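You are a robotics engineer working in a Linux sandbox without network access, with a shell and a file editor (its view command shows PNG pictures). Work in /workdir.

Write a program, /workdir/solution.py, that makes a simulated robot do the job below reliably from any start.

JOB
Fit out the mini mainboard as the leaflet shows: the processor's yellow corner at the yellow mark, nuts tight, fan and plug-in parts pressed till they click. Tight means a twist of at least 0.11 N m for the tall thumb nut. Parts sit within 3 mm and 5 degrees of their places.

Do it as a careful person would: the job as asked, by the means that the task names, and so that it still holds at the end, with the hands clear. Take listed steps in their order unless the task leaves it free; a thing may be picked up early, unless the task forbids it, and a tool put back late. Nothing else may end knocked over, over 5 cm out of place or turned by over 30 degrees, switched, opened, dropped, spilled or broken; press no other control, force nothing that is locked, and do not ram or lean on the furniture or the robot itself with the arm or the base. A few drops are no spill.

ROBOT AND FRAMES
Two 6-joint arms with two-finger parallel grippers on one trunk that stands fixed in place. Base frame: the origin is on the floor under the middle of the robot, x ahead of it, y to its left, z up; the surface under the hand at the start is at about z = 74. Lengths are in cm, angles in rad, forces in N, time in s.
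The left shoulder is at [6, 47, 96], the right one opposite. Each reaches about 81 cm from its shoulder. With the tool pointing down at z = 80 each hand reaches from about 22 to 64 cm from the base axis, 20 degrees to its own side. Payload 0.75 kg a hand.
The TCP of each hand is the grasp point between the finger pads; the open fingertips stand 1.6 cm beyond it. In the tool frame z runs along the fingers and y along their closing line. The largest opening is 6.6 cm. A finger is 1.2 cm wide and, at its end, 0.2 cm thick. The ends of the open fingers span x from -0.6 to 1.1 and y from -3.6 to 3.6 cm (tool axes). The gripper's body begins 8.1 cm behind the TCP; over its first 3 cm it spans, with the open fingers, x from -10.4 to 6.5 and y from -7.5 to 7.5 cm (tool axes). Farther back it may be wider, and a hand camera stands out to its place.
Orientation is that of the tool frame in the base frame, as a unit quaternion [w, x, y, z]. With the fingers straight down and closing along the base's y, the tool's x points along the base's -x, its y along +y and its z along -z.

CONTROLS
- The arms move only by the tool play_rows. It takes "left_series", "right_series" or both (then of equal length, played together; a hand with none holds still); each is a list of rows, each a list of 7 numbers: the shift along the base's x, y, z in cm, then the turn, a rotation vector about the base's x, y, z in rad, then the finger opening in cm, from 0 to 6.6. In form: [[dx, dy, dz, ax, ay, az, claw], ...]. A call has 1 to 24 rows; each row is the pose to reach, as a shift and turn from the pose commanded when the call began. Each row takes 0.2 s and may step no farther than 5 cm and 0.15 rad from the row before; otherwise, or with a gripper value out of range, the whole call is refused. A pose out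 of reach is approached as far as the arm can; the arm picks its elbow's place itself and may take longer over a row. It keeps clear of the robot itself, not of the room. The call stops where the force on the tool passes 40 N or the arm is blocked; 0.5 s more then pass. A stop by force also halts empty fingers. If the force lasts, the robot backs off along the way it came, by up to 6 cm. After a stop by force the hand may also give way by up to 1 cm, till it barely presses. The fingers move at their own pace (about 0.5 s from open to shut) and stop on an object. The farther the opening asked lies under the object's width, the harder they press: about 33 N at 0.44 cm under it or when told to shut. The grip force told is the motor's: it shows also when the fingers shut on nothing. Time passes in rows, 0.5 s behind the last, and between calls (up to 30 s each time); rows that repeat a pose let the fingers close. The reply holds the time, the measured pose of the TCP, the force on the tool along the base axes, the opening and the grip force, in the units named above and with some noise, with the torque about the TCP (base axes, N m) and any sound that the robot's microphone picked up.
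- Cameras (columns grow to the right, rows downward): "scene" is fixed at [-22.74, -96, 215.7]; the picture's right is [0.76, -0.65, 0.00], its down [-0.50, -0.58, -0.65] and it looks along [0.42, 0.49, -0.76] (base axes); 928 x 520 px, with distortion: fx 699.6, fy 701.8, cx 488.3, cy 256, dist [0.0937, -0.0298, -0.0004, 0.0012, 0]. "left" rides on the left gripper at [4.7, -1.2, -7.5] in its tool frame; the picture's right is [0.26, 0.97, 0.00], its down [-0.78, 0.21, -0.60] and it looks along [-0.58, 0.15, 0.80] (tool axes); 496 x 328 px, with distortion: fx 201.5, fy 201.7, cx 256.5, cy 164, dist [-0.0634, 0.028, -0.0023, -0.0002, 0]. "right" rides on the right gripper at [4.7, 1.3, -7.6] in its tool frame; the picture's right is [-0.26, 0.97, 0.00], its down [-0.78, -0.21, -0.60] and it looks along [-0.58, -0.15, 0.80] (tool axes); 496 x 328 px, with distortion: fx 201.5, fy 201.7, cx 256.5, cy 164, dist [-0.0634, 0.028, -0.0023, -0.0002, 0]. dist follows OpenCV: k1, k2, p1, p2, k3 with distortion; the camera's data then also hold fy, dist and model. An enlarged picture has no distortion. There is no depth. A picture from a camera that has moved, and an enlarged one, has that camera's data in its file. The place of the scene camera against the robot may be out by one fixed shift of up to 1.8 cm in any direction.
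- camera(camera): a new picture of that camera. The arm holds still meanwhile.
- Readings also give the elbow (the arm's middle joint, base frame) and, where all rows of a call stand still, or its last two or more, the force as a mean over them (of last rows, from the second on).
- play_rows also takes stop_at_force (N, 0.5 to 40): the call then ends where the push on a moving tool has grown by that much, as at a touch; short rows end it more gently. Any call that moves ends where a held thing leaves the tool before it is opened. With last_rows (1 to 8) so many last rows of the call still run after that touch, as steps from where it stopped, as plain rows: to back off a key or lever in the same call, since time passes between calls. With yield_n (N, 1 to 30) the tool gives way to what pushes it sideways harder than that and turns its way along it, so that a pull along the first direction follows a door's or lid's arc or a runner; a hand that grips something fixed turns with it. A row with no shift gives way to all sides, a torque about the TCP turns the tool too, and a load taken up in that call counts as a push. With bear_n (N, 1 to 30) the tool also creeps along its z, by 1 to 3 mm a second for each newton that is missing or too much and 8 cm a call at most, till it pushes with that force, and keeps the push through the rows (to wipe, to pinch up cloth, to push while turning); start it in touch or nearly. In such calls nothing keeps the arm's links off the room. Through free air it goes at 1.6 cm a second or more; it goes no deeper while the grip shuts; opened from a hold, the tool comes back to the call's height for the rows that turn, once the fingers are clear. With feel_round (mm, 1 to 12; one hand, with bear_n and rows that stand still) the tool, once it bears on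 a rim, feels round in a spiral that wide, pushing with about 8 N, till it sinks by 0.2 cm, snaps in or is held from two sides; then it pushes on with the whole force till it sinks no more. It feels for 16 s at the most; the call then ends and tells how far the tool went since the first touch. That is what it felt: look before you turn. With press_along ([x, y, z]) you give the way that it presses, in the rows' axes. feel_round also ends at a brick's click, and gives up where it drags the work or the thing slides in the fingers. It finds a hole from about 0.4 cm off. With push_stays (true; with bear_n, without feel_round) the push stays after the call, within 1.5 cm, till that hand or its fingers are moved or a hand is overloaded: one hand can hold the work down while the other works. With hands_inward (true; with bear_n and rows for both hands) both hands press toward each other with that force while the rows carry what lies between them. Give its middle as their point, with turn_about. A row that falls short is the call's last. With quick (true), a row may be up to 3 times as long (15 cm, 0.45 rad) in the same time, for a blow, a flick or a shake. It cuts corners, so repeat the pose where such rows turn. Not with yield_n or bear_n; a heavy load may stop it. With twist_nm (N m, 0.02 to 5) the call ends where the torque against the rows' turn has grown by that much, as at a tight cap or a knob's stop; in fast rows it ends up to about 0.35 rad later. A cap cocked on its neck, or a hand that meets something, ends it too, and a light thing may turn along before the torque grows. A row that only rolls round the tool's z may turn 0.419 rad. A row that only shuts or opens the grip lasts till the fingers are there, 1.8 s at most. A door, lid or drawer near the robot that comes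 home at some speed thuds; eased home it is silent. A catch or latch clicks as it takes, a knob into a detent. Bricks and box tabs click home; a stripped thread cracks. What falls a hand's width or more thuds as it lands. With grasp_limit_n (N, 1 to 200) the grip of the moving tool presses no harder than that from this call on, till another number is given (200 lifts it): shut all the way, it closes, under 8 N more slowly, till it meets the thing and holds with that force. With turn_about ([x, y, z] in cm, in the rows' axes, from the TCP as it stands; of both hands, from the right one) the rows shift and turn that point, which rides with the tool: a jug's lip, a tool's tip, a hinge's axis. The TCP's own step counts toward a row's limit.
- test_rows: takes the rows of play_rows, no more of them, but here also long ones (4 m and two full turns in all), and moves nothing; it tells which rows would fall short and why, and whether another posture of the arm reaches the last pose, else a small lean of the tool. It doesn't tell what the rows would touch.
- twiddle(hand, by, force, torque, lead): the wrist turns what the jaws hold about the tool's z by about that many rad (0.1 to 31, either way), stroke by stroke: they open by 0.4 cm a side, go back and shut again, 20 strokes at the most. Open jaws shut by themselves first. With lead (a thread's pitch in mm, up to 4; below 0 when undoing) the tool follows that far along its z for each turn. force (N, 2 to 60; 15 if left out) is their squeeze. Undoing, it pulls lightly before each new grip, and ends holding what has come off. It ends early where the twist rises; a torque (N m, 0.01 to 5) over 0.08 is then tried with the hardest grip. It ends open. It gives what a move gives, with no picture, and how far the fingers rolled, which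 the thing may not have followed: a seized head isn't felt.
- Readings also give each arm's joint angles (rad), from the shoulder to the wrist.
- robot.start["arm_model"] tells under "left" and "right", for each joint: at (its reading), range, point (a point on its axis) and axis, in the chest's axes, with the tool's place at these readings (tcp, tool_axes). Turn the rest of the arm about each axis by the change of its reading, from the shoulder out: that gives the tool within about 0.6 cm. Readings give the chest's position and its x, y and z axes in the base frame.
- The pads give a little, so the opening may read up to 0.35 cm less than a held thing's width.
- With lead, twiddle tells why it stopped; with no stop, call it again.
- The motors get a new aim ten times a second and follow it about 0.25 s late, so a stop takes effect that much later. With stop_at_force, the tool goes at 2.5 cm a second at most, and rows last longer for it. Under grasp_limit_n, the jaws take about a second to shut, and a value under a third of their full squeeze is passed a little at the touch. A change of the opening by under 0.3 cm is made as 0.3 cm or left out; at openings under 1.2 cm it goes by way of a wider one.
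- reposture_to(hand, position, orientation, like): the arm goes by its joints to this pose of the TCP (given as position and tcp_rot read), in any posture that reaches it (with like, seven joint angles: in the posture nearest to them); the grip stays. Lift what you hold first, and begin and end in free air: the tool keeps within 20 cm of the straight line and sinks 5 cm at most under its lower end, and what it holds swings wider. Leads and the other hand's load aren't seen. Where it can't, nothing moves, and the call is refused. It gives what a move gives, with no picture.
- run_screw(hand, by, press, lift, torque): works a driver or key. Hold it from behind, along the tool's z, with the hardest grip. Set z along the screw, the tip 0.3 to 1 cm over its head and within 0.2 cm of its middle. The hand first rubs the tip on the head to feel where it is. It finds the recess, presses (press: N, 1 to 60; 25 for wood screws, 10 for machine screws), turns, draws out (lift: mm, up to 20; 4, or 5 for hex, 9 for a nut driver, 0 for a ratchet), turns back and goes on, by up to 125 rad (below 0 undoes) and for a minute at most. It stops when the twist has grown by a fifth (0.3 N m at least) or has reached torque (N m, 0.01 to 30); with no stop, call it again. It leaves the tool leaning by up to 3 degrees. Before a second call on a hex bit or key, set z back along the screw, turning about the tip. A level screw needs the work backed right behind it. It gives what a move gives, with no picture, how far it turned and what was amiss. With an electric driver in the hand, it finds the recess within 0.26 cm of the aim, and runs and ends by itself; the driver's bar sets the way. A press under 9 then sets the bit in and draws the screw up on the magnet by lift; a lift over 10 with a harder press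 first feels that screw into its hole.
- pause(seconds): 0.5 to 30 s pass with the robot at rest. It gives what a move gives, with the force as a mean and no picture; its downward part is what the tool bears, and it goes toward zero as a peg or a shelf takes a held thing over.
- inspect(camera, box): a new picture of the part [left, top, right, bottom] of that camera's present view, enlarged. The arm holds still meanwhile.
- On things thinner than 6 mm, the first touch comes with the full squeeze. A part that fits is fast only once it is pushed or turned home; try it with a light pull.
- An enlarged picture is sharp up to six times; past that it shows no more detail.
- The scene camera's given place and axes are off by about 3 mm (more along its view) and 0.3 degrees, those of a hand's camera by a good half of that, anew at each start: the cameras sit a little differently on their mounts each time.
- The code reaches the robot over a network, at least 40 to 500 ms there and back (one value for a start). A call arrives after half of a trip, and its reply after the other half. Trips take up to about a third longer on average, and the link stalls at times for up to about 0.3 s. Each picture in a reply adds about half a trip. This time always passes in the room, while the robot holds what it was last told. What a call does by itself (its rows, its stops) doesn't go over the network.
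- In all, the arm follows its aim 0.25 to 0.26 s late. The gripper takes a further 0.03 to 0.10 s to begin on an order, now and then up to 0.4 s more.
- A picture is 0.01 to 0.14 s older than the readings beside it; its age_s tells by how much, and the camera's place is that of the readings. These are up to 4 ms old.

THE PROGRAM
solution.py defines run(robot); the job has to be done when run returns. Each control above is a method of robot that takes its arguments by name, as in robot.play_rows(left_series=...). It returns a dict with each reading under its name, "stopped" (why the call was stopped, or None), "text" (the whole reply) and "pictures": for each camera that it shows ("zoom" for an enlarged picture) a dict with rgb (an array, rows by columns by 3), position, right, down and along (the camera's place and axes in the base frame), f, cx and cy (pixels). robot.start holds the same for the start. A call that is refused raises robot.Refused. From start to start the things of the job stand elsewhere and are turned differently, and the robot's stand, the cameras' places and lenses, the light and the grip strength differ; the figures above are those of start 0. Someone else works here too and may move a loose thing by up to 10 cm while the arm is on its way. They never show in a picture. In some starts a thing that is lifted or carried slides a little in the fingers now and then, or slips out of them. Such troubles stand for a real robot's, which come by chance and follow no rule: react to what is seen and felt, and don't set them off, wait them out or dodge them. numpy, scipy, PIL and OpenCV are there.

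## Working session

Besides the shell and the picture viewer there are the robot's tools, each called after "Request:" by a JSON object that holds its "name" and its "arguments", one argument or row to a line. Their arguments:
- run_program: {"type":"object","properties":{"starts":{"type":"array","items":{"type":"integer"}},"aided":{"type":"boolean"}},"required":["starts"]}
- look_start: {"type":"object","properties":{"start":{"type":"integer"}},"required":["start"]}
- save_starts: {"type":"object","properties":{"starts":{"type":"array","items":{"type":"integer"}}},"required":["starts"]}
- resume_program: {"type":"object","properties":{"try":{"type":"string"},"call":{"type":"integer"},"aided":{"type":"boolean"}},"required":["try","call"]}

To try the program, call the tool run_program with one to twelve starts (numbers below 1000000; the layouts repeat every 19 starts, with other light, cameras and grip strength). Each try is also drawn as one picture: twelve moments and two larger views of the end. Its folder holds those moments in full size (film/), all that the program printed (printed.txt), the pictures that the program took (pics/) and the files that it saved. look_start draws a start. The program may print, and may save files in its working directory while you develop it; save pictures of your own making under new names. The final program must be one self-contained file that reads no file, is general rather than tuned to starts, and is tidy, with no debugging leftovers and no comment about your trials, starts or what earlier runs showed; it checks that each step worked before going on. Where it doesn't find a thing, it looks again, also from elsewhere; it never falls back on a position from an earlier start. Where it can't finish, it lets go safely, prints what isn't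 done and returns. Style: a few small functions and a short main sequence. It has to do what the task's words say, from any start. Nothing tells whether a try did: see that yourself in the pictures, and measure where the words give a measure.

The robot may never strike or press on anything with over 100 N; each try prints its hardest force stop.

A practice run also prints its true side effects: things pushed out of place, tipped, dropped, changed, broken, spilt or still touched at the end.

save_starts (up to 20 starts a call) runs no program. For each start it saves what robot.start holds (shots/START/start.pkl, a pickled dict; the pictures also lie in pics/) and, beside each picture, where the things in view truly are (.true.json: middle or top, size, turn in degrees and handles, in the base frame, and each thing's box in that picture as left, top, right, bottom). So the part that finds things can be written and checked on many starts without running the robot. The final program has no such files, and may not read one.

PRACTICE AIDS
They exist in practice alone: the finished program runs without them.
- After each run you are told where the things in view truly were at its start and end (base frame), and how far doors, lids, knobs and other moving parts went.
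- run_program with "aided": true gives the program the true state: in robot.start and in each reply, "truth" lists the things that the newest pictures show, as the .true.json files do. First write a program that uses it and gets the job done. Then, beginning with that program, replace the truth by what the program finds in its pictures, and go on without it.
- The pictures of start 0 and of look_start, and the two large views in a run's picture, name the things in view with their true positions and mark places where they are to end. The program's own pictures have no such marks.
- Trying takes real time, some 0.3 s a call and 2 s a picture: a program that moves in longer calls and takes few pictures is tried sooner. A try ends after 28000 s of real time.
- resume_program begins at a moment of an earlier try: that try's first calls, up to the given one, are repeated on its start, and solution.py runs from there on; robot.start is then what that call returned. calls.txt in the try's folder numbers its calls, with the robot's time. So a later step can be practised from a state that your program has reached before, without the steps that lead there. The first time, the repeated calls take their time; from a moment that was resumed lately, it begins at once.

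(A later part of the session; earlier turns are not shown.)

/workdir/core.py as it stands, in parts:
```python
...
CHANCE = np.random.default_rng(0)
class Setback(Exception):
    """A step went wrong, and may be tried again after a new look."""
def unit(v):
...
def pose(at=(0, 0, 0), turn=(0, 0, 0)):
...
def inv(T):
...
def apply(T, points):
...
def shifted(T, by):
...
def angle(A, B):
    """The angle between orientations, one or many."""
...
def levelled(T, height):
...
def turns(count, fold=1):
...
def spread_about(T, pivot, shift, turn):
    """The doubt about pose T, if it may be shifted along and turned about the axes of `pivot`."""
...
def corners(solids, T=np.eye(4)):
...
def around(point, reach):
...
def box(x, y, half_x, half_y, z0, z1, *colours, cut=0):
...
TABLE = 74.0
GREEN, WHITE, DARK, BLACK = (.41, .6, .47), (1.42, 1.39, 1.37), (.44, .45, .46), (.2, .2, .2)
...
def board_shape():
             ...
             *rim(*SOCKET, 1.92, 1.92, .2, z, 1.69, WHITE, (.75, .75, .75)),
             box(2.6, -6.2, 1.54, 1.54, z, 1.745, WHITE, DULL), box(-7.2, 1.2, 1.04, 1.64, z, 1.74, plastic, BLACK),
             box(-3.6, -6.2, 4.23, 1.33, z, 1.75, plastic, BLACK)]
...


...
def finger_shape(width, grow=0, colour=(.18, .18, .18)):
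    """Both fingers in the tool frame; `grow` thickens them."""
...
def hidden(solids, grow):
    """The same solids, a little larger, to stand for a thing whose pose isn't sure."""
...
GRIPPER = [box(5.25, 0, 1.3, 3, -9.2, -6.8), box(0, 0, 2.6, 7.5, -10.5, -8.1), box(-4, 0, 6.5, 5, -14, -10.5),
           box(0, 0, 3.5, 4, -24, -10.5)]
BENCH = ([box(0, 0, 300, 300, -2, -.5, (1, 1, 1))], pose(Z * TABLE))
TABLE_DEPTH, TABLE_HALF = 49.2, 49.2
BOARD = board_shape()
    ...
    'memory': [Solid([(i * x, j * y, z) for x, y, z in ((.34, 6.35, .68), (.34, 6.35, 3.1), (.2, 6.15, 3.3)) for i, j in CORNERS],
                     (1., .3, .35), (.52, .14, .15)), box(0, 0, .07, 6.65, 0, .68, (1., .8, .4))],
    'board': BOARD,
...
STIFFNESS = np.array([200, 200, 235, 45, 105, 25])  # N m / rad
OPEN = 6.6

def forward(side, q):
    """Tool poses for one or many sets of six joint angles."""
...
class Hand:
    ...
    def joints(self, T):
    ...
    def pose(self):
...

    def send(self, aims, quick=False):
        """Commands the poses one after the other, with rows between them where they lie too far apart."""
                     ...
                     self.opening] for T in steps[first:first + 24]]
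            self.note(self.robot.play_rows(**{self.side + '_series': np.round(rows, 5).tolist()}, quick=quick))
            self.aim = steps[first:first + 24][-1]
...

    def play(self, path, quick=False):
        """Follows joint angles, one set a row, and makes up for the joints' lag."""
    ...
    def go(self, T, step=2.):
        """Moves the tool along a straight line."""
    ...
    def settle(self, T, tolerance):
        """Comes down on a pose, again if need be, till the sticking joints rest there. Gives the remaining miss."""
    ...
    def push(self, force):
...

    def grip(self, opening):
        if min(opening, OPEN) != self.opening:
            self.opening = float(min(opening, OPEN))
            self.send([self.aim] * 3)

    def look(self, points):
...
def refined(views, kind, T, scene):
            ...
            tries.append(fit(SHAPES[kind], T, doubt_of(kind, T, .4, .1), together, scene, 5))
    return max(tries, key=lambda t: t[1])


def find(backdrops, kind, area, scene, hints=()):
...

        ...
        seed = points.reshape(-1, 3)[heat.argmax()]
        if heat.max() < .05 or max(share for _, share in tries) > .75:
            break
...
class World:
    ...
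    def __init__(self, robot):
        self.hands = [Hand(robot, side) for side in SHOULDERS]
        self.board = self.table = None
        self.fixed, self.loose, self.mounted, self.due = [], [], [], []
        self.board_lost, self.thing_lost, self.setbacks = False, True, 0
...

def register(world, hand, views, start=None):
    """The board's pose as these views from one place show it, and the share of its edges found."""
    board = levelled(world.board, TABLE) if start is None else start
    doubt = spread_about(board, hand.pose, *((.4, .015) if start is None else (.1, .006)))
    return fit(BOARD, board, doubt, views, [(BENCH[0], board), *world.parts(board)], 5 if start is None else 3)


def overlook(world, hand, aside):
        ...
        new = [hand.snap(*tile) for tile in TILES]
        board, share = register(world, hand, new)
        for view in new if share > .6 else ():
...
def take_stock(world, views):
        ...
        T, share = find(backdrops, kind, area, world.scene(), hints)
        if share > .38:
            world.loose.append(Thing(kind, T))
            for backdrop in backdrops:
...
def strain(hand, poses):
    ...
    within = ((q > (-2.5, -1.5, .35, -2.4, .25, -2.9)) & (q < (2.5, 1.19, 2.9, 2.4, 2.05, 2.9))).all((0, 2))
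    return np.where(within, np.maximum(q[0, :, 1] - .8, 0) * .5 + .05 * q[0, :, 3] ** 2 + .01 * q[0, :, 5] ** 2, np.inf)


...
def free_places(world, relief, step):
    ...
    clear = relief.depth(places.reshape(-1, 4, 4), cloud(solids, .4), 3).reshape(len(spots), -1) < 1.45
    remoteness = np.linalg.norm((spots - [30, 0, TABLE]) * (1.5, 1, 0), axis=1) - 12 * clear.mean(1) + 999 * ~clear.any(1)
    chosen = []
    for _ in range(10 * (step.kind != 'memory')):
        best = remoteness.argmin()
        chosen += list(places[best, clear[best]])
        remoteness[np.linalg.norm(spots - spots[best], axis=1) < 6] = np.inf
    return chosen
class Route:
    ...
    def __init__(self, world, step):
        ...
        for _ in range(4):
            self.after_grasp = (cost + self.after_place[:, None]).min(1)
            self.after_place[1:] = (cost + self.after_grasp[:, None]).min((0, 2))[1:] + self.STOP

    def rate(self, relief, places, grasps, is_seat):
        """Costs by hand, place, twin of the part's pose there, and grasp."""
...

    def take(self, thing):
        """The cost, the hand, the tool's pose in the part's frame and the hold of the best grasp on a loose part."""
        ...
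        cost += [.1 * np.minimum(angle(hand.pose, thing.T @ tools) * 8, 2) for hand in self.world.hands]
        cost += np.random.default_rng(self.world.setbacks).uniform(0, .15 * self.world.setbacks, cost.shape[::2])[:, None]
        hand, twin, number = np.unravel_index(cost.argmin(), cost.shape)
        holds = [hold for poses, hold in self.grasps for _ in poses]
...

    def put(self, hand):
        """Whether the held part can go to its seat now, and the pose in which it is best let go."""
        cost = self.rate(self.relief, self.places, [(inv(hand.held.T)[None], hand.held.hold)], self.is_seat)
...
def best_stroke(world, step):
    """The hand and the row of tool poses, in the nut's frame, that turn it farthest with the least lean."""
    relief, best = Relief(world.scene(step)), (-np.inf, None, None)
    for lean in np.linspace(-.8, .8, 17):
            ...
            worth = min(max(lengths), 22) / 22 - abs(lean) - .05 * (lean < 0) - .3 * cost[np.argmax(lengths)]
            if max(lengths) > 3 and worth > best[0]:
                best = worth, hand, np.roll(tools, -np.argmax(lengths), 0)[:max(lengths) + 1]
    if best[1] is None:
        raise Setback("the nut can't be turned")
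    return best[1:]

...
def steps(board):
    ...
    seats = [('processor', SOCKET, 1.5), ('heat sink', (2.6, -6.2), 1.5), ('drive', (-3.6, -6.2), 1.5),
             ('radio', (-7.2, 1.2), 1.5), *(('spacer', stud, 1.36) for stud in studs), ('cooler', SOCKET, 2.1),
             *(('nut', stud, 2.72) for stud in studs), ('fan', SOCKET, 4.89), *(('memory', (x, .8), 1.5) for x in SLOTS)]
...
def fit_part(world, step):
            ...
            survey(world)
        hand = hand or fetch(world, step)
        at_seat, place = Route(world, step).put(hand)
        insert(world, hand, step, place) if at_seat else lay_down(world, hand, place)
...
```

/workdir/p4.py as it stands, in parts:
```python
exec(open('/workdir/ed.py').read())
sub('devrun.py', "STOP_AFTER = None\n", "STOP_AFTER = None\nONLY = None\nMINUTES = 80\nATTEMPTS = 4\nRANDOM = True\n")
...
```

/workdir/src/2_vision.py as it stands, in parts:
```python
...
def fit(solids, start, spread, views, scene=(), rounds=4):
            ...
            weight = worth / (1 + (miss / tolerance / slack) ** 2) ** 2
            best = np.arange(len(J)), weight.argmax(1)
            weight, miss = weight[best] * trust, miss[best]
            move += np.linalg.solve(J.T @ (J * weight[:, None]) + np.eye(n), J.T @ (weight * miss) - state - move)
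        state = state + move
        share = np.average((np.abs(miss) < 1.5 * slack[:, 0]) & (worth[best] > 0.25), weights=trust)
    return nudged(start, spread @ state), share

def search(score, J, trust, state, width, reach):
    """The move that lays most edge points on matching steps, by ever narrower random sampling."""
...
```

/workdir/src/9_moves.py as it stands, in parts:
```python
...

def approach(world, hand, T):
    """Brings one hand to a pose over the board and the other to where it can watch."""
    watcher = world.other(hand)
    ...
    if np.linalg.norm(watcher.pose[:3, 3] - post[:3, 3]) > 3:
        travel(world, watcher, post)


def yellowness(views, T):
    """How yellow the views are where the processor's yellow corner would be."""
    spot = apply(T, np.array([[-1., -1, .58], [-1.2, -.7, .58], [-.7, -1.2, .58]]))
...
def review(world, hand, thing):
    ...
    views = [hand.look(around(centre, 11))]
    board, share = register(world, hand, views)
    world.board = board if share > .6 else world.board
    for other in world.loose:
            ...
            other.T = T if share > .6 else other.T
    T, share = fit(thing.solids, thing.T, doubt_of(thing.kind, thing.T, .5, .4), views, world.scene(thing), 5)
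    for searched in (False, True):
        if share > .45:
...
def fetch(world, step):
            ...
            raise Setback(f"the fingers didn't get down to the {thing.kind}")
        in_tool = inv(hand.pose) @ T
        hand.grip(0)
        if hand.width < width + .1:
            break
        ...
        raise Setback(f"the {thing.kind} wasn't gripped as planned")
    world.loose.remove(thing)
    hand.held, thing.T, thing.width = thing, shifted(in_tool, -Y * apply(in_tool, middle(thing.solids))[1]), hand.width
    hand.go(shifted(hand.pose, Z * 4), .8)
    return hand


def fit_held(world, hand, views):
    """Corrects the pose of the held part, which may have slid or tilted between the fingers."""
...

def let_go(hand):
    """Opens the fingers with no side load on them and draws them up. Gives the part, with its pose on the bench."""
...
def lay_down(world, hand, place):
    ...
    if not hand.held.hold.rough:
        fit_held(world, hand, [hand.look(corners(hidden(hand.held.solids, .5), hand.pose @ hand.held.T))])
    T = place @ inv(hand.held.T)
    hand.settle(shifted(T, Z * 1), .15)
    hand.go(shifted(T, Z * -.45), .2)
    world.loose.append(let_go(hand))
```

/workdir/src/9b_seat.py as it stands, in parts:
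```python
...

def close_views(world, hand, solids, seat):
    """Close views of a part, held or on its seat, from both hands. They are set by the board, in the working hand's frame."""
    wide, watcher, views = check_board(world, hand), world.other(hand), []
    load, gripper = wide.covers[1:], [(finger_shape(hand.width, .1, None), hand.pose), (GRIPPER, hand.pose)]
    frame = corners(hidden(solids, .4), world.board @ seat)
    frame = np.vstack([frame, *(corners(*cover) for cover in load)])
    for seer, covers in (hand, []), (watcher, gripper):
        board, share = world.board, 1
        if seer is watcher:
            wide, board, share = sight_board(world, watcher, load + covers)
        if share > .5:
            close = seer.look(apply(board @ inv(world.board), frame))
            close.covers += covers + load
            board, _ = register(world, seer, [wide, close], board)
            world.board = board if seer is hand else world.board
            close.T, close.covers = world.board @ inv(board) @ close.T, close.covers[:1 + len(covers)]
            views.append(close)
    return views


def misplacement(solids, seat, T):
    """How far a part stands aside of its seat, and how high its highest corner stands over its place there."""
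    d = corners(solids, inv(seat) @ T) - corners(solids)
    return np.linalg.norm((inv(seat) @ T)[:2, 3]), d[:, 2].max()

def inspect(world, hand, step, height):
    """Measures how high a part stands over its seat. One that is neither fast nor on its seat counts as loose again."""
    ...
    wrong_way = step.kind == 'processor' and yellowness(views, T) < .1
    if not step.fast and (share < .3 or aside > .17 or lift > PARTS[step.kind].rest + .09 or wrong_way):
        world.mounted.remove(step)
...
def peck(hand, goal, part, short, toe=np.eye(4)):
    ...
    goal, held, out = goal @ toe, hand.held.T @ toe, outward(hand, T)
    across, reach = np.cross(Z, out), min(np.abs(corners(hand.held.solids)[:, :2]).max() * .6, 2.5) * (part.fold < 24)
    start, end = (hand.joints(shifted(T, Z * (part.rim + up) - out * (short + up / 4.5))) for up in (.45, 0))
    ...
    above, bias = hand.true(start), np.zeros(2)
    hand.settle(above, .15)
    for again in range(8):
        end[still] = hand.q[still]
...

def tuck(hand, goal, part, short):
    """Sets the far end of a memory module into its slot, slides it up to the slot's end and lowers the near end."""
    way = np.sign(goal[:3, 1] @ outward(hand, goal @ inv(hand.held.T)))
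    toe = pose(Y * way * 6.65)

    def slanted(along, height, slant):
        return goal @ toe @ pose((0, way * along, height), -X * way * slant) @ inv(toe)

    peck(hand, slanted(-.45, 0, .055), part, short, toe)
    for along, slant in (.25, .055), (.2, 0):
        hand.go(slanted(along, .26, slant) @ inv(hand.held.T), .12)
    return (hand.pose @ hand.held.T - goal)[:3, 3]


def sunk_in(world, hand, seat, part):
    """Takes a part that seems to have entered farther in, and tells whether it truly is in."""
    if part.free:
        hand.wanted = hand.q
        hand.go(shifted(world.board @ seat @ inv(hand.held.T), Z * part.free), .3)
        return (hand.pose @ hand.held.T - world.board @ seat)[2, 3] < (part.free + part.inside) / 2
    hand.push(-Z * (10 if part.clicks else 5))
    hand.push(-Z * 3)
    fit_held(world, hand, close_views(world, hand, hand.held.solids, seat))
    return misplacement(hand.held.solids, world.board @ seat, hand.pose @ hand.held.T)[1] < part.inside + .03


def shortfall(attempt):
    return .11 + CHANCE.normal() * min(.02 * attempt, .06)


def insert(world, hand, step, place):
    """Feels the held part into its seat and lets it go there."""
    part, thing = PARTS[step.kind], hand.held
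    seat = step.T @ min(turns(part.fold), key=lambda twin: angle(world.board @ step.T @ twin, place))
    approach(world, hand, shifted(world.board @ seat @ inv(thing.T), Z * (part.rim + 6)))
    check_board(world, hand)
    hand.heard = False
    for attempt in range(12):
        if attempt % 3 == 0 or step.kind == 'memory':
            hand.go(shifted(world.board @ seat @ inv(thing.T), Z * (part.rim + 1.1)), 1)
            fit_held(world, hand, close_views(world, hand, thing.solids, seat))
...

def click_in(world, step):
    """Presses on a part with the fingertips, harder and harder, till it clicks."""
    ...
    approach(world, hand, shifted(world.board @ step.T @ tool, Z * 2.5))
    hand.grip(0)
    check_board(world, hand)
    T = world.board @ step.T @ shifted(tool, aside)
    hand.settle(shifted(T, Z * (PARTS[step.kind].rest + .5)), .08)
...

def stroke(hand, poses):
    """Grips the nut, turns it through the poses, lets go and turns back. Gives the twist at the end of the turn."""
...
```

```bash
cd /workdir; rm -rf src_050; cp -r src src_050; cat > p5.py <<'E'
exec(open('/workdir/ed.py').read())
# ---- vision
sub('2', '''def search(score, J,''', '''def best(tries):
    return max(tries, key=lambda attempt: attempt[1])


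def fit_about(solids, start, spread, views, scene, shifts):
    """Fits a thing from where it is thought to be and, if that finds too few of its edges, from shifted places too."""
    first = fit(solids, start, spread, views, scene, 5)
    others = [fit(solids, shifted(start, by), spread, views, scene, 5) for by in shifts if first[1] < .7]
    return best([first, *(other for other in others if other[1] > first[1] + .05)])


def search(score, J,''')
sub('2', '''            best = np.arange(len(J)), weight.argmax(1)
            weight, miss = weight[best] * trust, miss[best]''', '''            chosen = np.arange(len(J)), weight.argmax(1)
            weight, miss = weight[chosen] * trust, miss[chosen]''')
sub('2', "(worth[best] > 0.25)", "(worth[chosen] > 0.25)")
import re
for k in ('5','6'):
    f=glob.glob(f'/workdir/src/{k}_*')[0]; s=open(f).read(); open(f,'w').write(s.replace("max(tries, key=lambda t: t[1])","best(tries)").replace("max(share for _, share in tries)","best(tries)[1]"))
# ---- shapes
sub('3', "box(-7.2, 1.2, 1.04, 1.64, z, 1.74, plastic, BLACK)", "box(-7.2, 1.2, 1.04, 1.64, z, 1.85, plastic, BLACK)")
sub('3', "box(0, 0, .07, 6.65, 0, .68, (1., .8, .4))]", "box(0, 0, .07, 6.65, 0, .68, (1., .8, .4), (.4, .34, .12))]")
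sub('3', "BENCH = (", "PLATFORM_EDGE, PLATFORM_TOP = 19.5, 84.5  # of the robot's own body, with the distance that the arms keep from it\nBENCH = (")
sub('9c', "('radio', (-7.2, 1.2), 1.5)", "('radio', (-7.2, 1.2), 1.6)")
# ---- hand
sub('4', "def send(self, aims, quick=False):", "def send(self, aims, quick=False, **options):")
sub('4', "tolist()}, quick=quick))", "tolist()}, quick=quick, **options))")
sub('4', '''    def grip(self, opening):
        if min(opening, OPEN) != self.opening:
            self.opening = float(min(opening, OPEN))
            self.send([self.aim] * 3)''', '''    def grip(self, opening, squeeze=FULL_SQUEEZE):
        if min(opening, OPEN) != self.opening:
            self.opening = float(min(opening, OPEN))
            self.send([self.aim] * 3, grasp_limit_n=squeeze)''')
sub('4', "OPEN = 6.6", "OPEN, FULL_SQUEEZE = 6.6, 200")
# ---- world
sub('7', "        self.board = self.table = None\n", "        self.board = self.watched = self.table = pose()  # `watched` is the board as the idle hand sees it\n")
sub('7', '''def register(world, hand, views, start=None):
    """The board's pose as these views from one place show it, and the share of its edges found."""
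    board = levelled(world.board, TABLE) if start is None else start
    doubt = spread_about(board, hand.pose, *((.4, .015) if start is None else (.1, .006)))
    return fit(BOARD, board, doubt, views, [(BENCH[0], board), *world.parts(board)], 5 if start is None else 3)
''', '''def register(world, seer, views, board, shift=0., slide=0.):
    """The board's pose as views from one place show it, if the camera may be off by `shift` and the board by `slide`."""
    doubt = np.hstack([spread_about(board, seer.pose, shift, shift / 25), slide * np.diag([1, 1, 0, 0, 0, .08])[:, [0, 1, 5]]])
    return fit(BOARD, board, doubt[:, doubt.any(0)], views, [(BENCH[0], board), *world.parts(board)], 4 + (shift > .3))
''')
sub('7', "board, share = register(world, hand, new)", "board, share = register(world, hand, new, levelled(world.board, TABLE), .4, .2)")
sub('7', '''        if share > .38:
''', '''        if share > .38 and (share > .6 or np.abs(apply(inv(world.board), T[:3, 3])[:2]).max() > 9):
''')
# ---- plan
sub('8', '''    return np.where(within, np.maximum(q[0, :, 1] - .8, 0) * .5 + .05 * q[0, :, 3] ** 2 + .01 * q[0, :, 5] ** 2, np.inf)
''', '''    stretch = np.interp(q[0, :, 1] + max(hand.offsets[1], 0), (.8, 1.05, 1.25), (0, .12, 1))
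    cost = np.where(within, stretch + .05 * q[0, :, 3] ** 2 + .01 * q[0, :, 5] ** 2, np.inf)
    near, outer = within & (poses[:, 0, 3] < 42), corners([*GRIPPER, *finger_shape(3)[2:]])
    for T in poses[near], forward(hand.side, q[0, near]):
        points = outer @ T[:, :3, :3].transpose(0, 2, 1) + T[:, None, :3, 3]
        cost[near] += np.maximum(np.minimum(PLATFORM_EDGE - points[..., 0], PLATFORM_TOP - points[..., 2]).max(1) + .5, 0)
    return cost
''')
sub('8', "(spots - [30, 0, TABLE]) * (1.5, 1, 0)", "(spots - [33, 0, TABLE]) * (1.5, 1, 0)")
sub('8', '''        best = remoteness.argmin()
        chosen += list(places[best, clear[best]])
        remoteness[np.linalg.norm(spots - spots[best], axis=1) < 6] = np.inf''', '''        nearest = remoteness.argmin()
        chosen += list(places[nearest, clear[nearest]])
        remoteness[np.linalg.norm(spots - spots[nearest], axis=1) < 6] = np.inf''')
sub('8', '''        cost += np.random.default_rng(self.world.setbacks).uniform(0, .15 * self.world.setbacks, cost.shape[::2])[:, None]
''', '''        cost += self.whim(cost.shape[::2])[:, None]
''')
sub('8', '''    def take(self, thing):''', '''    def whim(self, shape):
        """Extra costs that make the choice a different one after each setback."""
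        return np.random.default_rng(self.world.setbacks).uniform(0, .15 * self.world.setbacks, shape)

    def take(self, thing):''')
sub('8', '''    def put(self, hand):
        """Whether the held part can go to its seat now, and the pose in which it is best let go."""''', '''    def put(self, hand, anew):
        """Whether the held part is to go to its seat now, and the pose in which it is best let go."""''')
sub('8', '''+ self.after_place[:, None]
        if np.isinf(cost.min()):
            return''', '''+ self.after_place[:, None]
        cost[1:] += self.whim((len(cost) - 1, 1)) - 9 * anew
        if np.isinf(cost.min()):
            return''')
sub('8', '''    relief, best = Relief(world.scene(step)), (-np.inf, None, None)''', '''    relief, tries = Relief(world.scene(step)), []''')
sub('8', '''            if max(lengths) > 3 and worth > best[0]:
                best = worth, hand, np.roll(tools, -np.argmax(lengths), 0)[:max(lengths) + 1]
    if best[1] is None:
        raise Setback("the nut can't be turned")
    return best[1:]''', '''            if max(lengths) > 3:
                tries.append(((hand, np.roll(tools, -np.argmax(lengths), 0)[:max(lengths) + 1]), worth))
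    if not tries:
        raise Setback("the nut can't be turned")
    return best(tries)[0]''')
# ---- moves
sub('9_', '''def approach(world, hand, T):
    """Brings one hand to a pose over the board and the other to where it can watch."""''', '''def sight(world, seer, hand, points):
    """A view of the points from either hand, that knows what the working hand and its load hide."""
    view = seer.look(points)
    if seer is not hand:
        view.covers += [(finger_shape(hand.width, .1, None), hand.pose), (GRIPPER, hand.pose)]
    if hand.held:
        view.covers += [(hidden(hand.held.solids, .15), hand.pose @ hand.held.T)]
    return view


def watch(world, hand, board, shift):
    """Finds the board in a view from the idle hand. Gives the view."""
    watcher = world.other(hand)
    view = sight(world, watcher, hand, corners(BOARD[:1], board))
    world.watched, share = register(world, watcher, [view], board, shift, .3)
    if share < .48:
        world.board_lost = True
        raise Setback("the board isn't where it was")
    return view


def follow_board(world, hand):
    """Follows the board, which slides when it is worked on, with the idle hand's camera. Gives the view."""
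    before = world.watched
    view = watch(world, hand, before, 0)
    world.board = world.board @ inv(before) @ world.watched
    return view


def approach(world, hand, T):
    """Brings one hand to a pose over the board and the other to where it can watch, and finds the board with both."""''')
sub('9_', '''        travel(world, watcher, post)
''', '''        travel(world, watcher, post)
    watch(world, hand, levelled(world.board, TABLE), .4)
    board, share = register(world, hand, [sight(world, hand, hand, corners(BOARD[:1], world.watched))], world.watched, .25)
    world.board = board if share > .5 else world.watched
''')
sub('9_', "    board, share = register(world, hand, views)\n", "    board, share = register(world, hand, views, levelled(world.board, TABLE), .4, .2)\n")
sub('9_', "    T, share = fit(thing.solids, thing.T, doubt_of(thing.kind, thing.T, .5, .4), views, world.scene(thing), 5)\n",
  "    T, share = fit_about(thing.solids, thing.T, doubt_of(thing.kind, thing.T, .5, .4), views, world.scene(thing), around(0, 1))\n")
sub('9_', '''        in_tool = inv(hand.pose) @ T
        hand.grip(0)
''', '''        hand.grip(0)
''')
sub('9_', '''    world.loose.remove(thing)
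    hand.held''', '''    world.loose.remove(thing)
    in_tool = inv(hand.pose) @ T
    hand.held''')
sub('9_', '''    hand.go(shifted(hand.pose, Z * 4), .8)
    return hand
''', '''    hand.go(shifted(hand.pose, Z * 4), .8)
    return hand
''')
s=open('/workdir/src/9_moves.py').read(); a=s.index('def fit_held'); b=s.index('def let_go')
open('/workdir/src/9_moves.py','w').write(s[:a]+'''def fit_held(world, hand, views, carried=False):
    """Corrects the pose of the held part, which may tilt between the fingers, or slide far on its way. Tells if it was seen."""
    thing, T, along = hand.held, hand.pose @ hand.held.T, unit(np.cross(hand.pose[:3, 1], Z))
    reach = min(np.ptp(corners(thing.solids, T) @ along) / 2, 3.6)
    slides = [-.6 * Z, *(way * by * along for by in np.arange(.6, reach + .1, .6) for way in (-1, 1))]
    doubt = spread_about(T, hand.pose @ pose(Z * 1.2), (.22, .06, .22), (.015, .07, .02))
    T, share = fit_about(thing.solids, T, doubt, views, [(BENCH[0], world.board), *world.scene()], slides * carried)
    if share > .33:
        thing.T = inv(hand.pose) @ T
    return share > .33


'''+s[b:])
sub('9_', '''hand.pose @ hand.held.T))])
    T = place @ inv(hand.held.T)
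    hand.settle(shifted(T, Z * 1), .15)
''', '''hand.pose @ hand.held.T))], True)
    T = place @ inv(hand.held.T)
    if np.abs(hand.settle(shifted(T, Z * 1), .15)).max() > .5:
        raise Setback(f"the {hand.held.kind} didn't get down to the bench")
''')
# ---- seat
s=open('/workdir/src/9b_seat.py').read(); b=s.index('def inspect')
open('/workdir/src/9b_seat.py','w').write('''def close_views(world, hand, solids, seat):
    """Close views of a part, held or on its seat, from both hands. They are set by the board, in the working hand's frame."""
    watcher, wide = world.other(hand), follow_board(world, hand)
    frame = corners(hidden(solids, .4), world.board @ seat)
    if hand.held:
        frame = np.vstack([frame, corners(hidden(solids, .3), hand.pose @ hand.held.T)])
    own, side = sight(world, hand, hand, frame), sight(world, watcher, hand, apply(world.watched @ inv(world.board), frame))
    board, share = register(world, hand, [sight(world, hand, hand, corners(BOARD[:1], world.board)), own], world.board, .12)
    world.board = board if share > .45 else world.board
    side.T = world.board @ inv(register(world, watcher, [wide, side], world.watched, .12)[0]) @ side.T
    for view in (own, side) if hand.held else ():
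        view.covers.pop()
    return [own, side]


def misplacement(solids, seat, T):
    """How far a part's foot stands aside of its seat, and how far above or below their places its corners are at most."""
    points = corners(solids)
    d = apply(inv(seat) @ T, points) - points
    return np.linalg.norm(d[points[:, 2] < .01, :2], axis=1).max(), np.abs(d[:, 2]).max()


'''+s[b:])
sub('9b', "aside > .17 or", "aside > .22 or")
sub('9b', "min(np.abs(corners(hand.held.solids)[:, :2]).max() * .6, 2.5)", "min(np.abs(corners(hand.held.solids)[:, :2]).max(), 3)")
sub('9b', '''    hand.settle(above, .15)
''', '''    if np.abs(hand.settle(above, .15)).max() > .5:
        raise Setback(f"the {hand.held.kind} didn't get to its place over the seat")
''')
s=open('/workdir/src/9b_seat.py').read(); a=s.index('def tuck'); b=s.index('def click_in')
open('/workdir/src/9b_seat.py','w').write(s[:a]+'''def tuck(hand, goal, part, short):
    """Sets the far end of a memory module into its slot and slides it to the slot's end. Pressed, the rest tips down."""
    way = np.sign(goal[:3, 1] @ outward(hand, goal @ inv(hand.held.T)))
    toe = pose(Y * way * 6.65)

    def slanted(along, height):
        return goal @ toe @ pose((0, way * along, height), -X * way * .055) @ inv(toe)

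    peck(hand, slanted(-.45, 0), part, short, toe)
    hand.go(slanted(.25, .26) @ inv(hand.held.T), .12)
    for force in (6, 9):
        hand.push(3 * way * goal[:3, 1] - force * Z)


def sunk_in(world, hand, seat, part):
    """Takes a part that seems to have entered farther in, and tells whether it truly is in."""
    if part.free:
        hand.wanted = hand.q
        hand.go(shifted(world.board @ seat @ inv(hand.held.T), Z * part.free), .3)
        miss = (hand.pose @ hand.held.T - world.board @ seat)[:3, 3]
        return miss[2] < (part.free + part.inside) / 2 and np.hypot(*miss[:2]) < .5
    hand.push(-Z * (10 if part.clicks else 5))
    hand.push(-Z * 3)
    seen = fit_held(world, hand, close_views(world, hand, hand.held.solids, seat))
    aside, lift = misplacement(hand.held.solids, world.board @ seat, hand.pose @ hand.held.T)
    return seen and aside < .16 and lift < part.inside + .03


def line_up(world, hand, seat, height, carried):
    """Holds the part over its seat and measures how it lies in the fingers, once more if that has changed much."""
    for _ in range(3):
        before = hand.held.T
        hand.go(shifted(world.board @ seat @ inv(before), Z * height), 1)
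        seen = fit_held(world, hand, close_views(world, hand, hand.held.solids, seat), carried)
        if seen and np.linalg.norm((hand.held.T - before)[:3, 3]) < .5:
            break
        carried = True


def shortfall(attempt):
    return .07 + CHANCE.normal() * min(.02 * attempt, .05)


def insert(world, hand, step, place):
    """Feels the held part into its seat and lets it go there."""
    part, thing, long = PARTS[step.kind], hand.held, step.kind == 'memory'
    seat = step.T @ min(turns(part.fold), key=lambda twin: angle(world.board @ step.T @ twin, place))
    approach(world, hand, shifted(world.board @ seat @ inv(thing.T), Z * (part.rim + 6)))
    hand.heard = False
    for attempt in range(6 if long else 12):
        if attempt % 3 == 0 or long:
            line_up(world, hand, seat, part.rim + 1.1, attempt == 0)
        else:
            follow_board(world, hand)
        goal = shifted(world.board @ seat, CHANCE.normal(size=3) * (1, 1, 0) * min(.01 * attempt, .05))
        miss = (tuck if long else peck)(hand, goal, part, shortfall(attempt))
        if (long or miss[2] < part.inside + .05 * (not part.free)) and sunk_in(world, hand, seat, part):
            let_go(hand)
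            world.mounted.append(step)
            step.fast = hand.heard
            return inspect(world, hand, step, part.rest / 2)
    raise Setback(f"the {step.kind} didn't go in")


'''+s[b:])
sub('9b', '''    hand.grip(0)
    check_board(world, hand)
''', '''    hand.grip(0)
''')
s=open('/workdir/src/9b_seat.py').read(); a=s.index('def stroke')
open('/workdir/src/9b_seat.py','w').write(s[:a]+'''def stroke(hand, poses, squeeze):
    """Grips the nut, turns it through the poses, lets go and turns back. Gives the twist at the end of the turn."""
    path, slack = list(hand.joints(poses)), .2 if squeeze == FULL_SQUEEZE else .3
    if np.linalg.norm(hand.pose[:3, 3] - poses[0, :3, 3]) > slack:
        hand.settle(poses[0], slack * .65)
    hand.grip(0, squeeze)
    if hand.width < 1.6:
        raise Setback("the nut wasn't gripped")
    hand.play([*path[1:-1:2], path[-1]], quick=True)
    twist = abs(hand.reply[hand.side + '_torque'][2])
    hand.grip(NUT_OPENING)
    hand.play([*path[-2:0:-2], path[0]], quick=True)
    return twist


def screw(world, hand, step, tools, height, turn, squeeze):
    """Turns a nut by so many rad, stroke by stroke. Gives the last twist and the nut's height as it is seen afterwards."""
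    sweep = (len(tools) - 1) * 2 * np.pi / 48
    hand.settle(shifted(world.board @ step.T @ tools[0], Z * (height + 1.4)), .15)
    for count in range(int(np.ceil(turn / sweep))):
        if count % (1 if squeeze == FULL_SQUEEZE else 4) == 0 < count:
            follow_board(world, hand)
        height = max(height - sweep * PITCH / 2 / np.pi, 0)
        twist = stroke(hand, shifted(world.board @ step.T @ tools, Z * height), squeeze)
        step.fast = True
    hand.go(shifted(world.board @ step.T @ tools[0], Z * 3))
    return twist, max(inspect(world, hand, step, height), 0)


def gentle():
    return 13


def tighten(world, step):
    """Runs a nut down with a light grip, which can't drag the board. Then turns it with the hardest one till the fingers slide."""
    hand, tools = best_stroke(world, step)
    approach(world, hand, shifted(world.board @ step.T @ tools[0], Z * 3))
    hand.grip(NUT_OPENING)
    height, squeeze, spare = max(inspect(world, hand, step, .3), 0), gentle(), 0
    for _ in range(9):
        due, before = height / PITCH * 2 * np.pi, height
        if height < .07:
            squeeze = FULL_SQUEEZE
        turn = min(due + 4, 22)
        twist, height = screw(world, hand, step, tools, height, turn, squeeze)
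        if squeeze == FULL_SQUEEZE:
            spare = max(spare + turn - due * (not spare), 0)
            if height < .12 and spare > (3 if twist > .125 else 11):
                return
        elif turn > due or before - height < .06:
            squeeze = FULL_SQUEEZE
    raise Setback("the nut didn't go down")
''')
sub('9c', '''        hand = hand or fetch(world, step)
        at_seat, place = Route(world, step).put(hand)''', '''        stale = bool(hand) and world.setbacks > 1
        hand = hand or fetch(world, step)
        at_seat, place = Route(world, step).put(hand, stale)''')
E
cat ed.py; python3 p5.py; grep -n "check_board\|sight_board\|register(" src/*.py
```

```text
def sub(f,a,b):
    import glob
    f=glob.glob('/workdir/src/'+f+'*')[0] if '.' not in f else f
    s=open(f).read(); assert s.count(a)==1,(f,a[:60],s.count(a)); open(f,'w').write(s.replace(a,b))
src/7_world.py:32:def register(world, hand, views, start=None):
src/7_world.py:46:        board, share = register(world, hand, new)
src/9_moves.py:58:    board, share = register(world, hand, views)
src/9b_seat.py:1:def sight_board(world, seer, covers):
src/9b_seat.py:5:    return view, *register(world, seer, [view])
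src/9b_seat.py:8:def check_board(world, hand):
src/9b_seat.py:11:    view, board, share = sight_board(world, hand, covers)
src/9b_seat.py:21:    wide, watcher, views = check_board(world, hand), world.other(hand), []
src/9b_seat.py:28:            wide, board, share = sight_board(world, watcher, load + covers)
src/9b_seat.py:32:            board, _ = register(world, seer, [wide, close], board)
src/9b_seat.py:123:    check_board(world, hand)
src/9b_seat.py:145:    check_board(world, hand)Traceback (most recent call last):
  File "/workdir/p5.py", line 21, in <module>
    f=glob.glob(f'/workdir/src/{k}_*')[0]; s=open(f).read(); open(f,'w').write(s.replace("max(tries, key=lambda t: t[1])","best(tries)").replace("max(share for _, share in tries)","best(tries)[1]"))
      ^^^^
NameError: name 'glob' is not defined. Did you forget to import 'glob'?
```

```bash
cd /workdir; rm -rf src; cp -r src_050 src; head -5 p5.py; grep -n "^import" p5.py
```

```text
exec(open('/workdir/ed.py').read())
# ---- vision
sub('2', '''def search(score, J,''', '''def best(tries):
    return max(tries, key=lambda attempt: attempt[1])

19:import re
```

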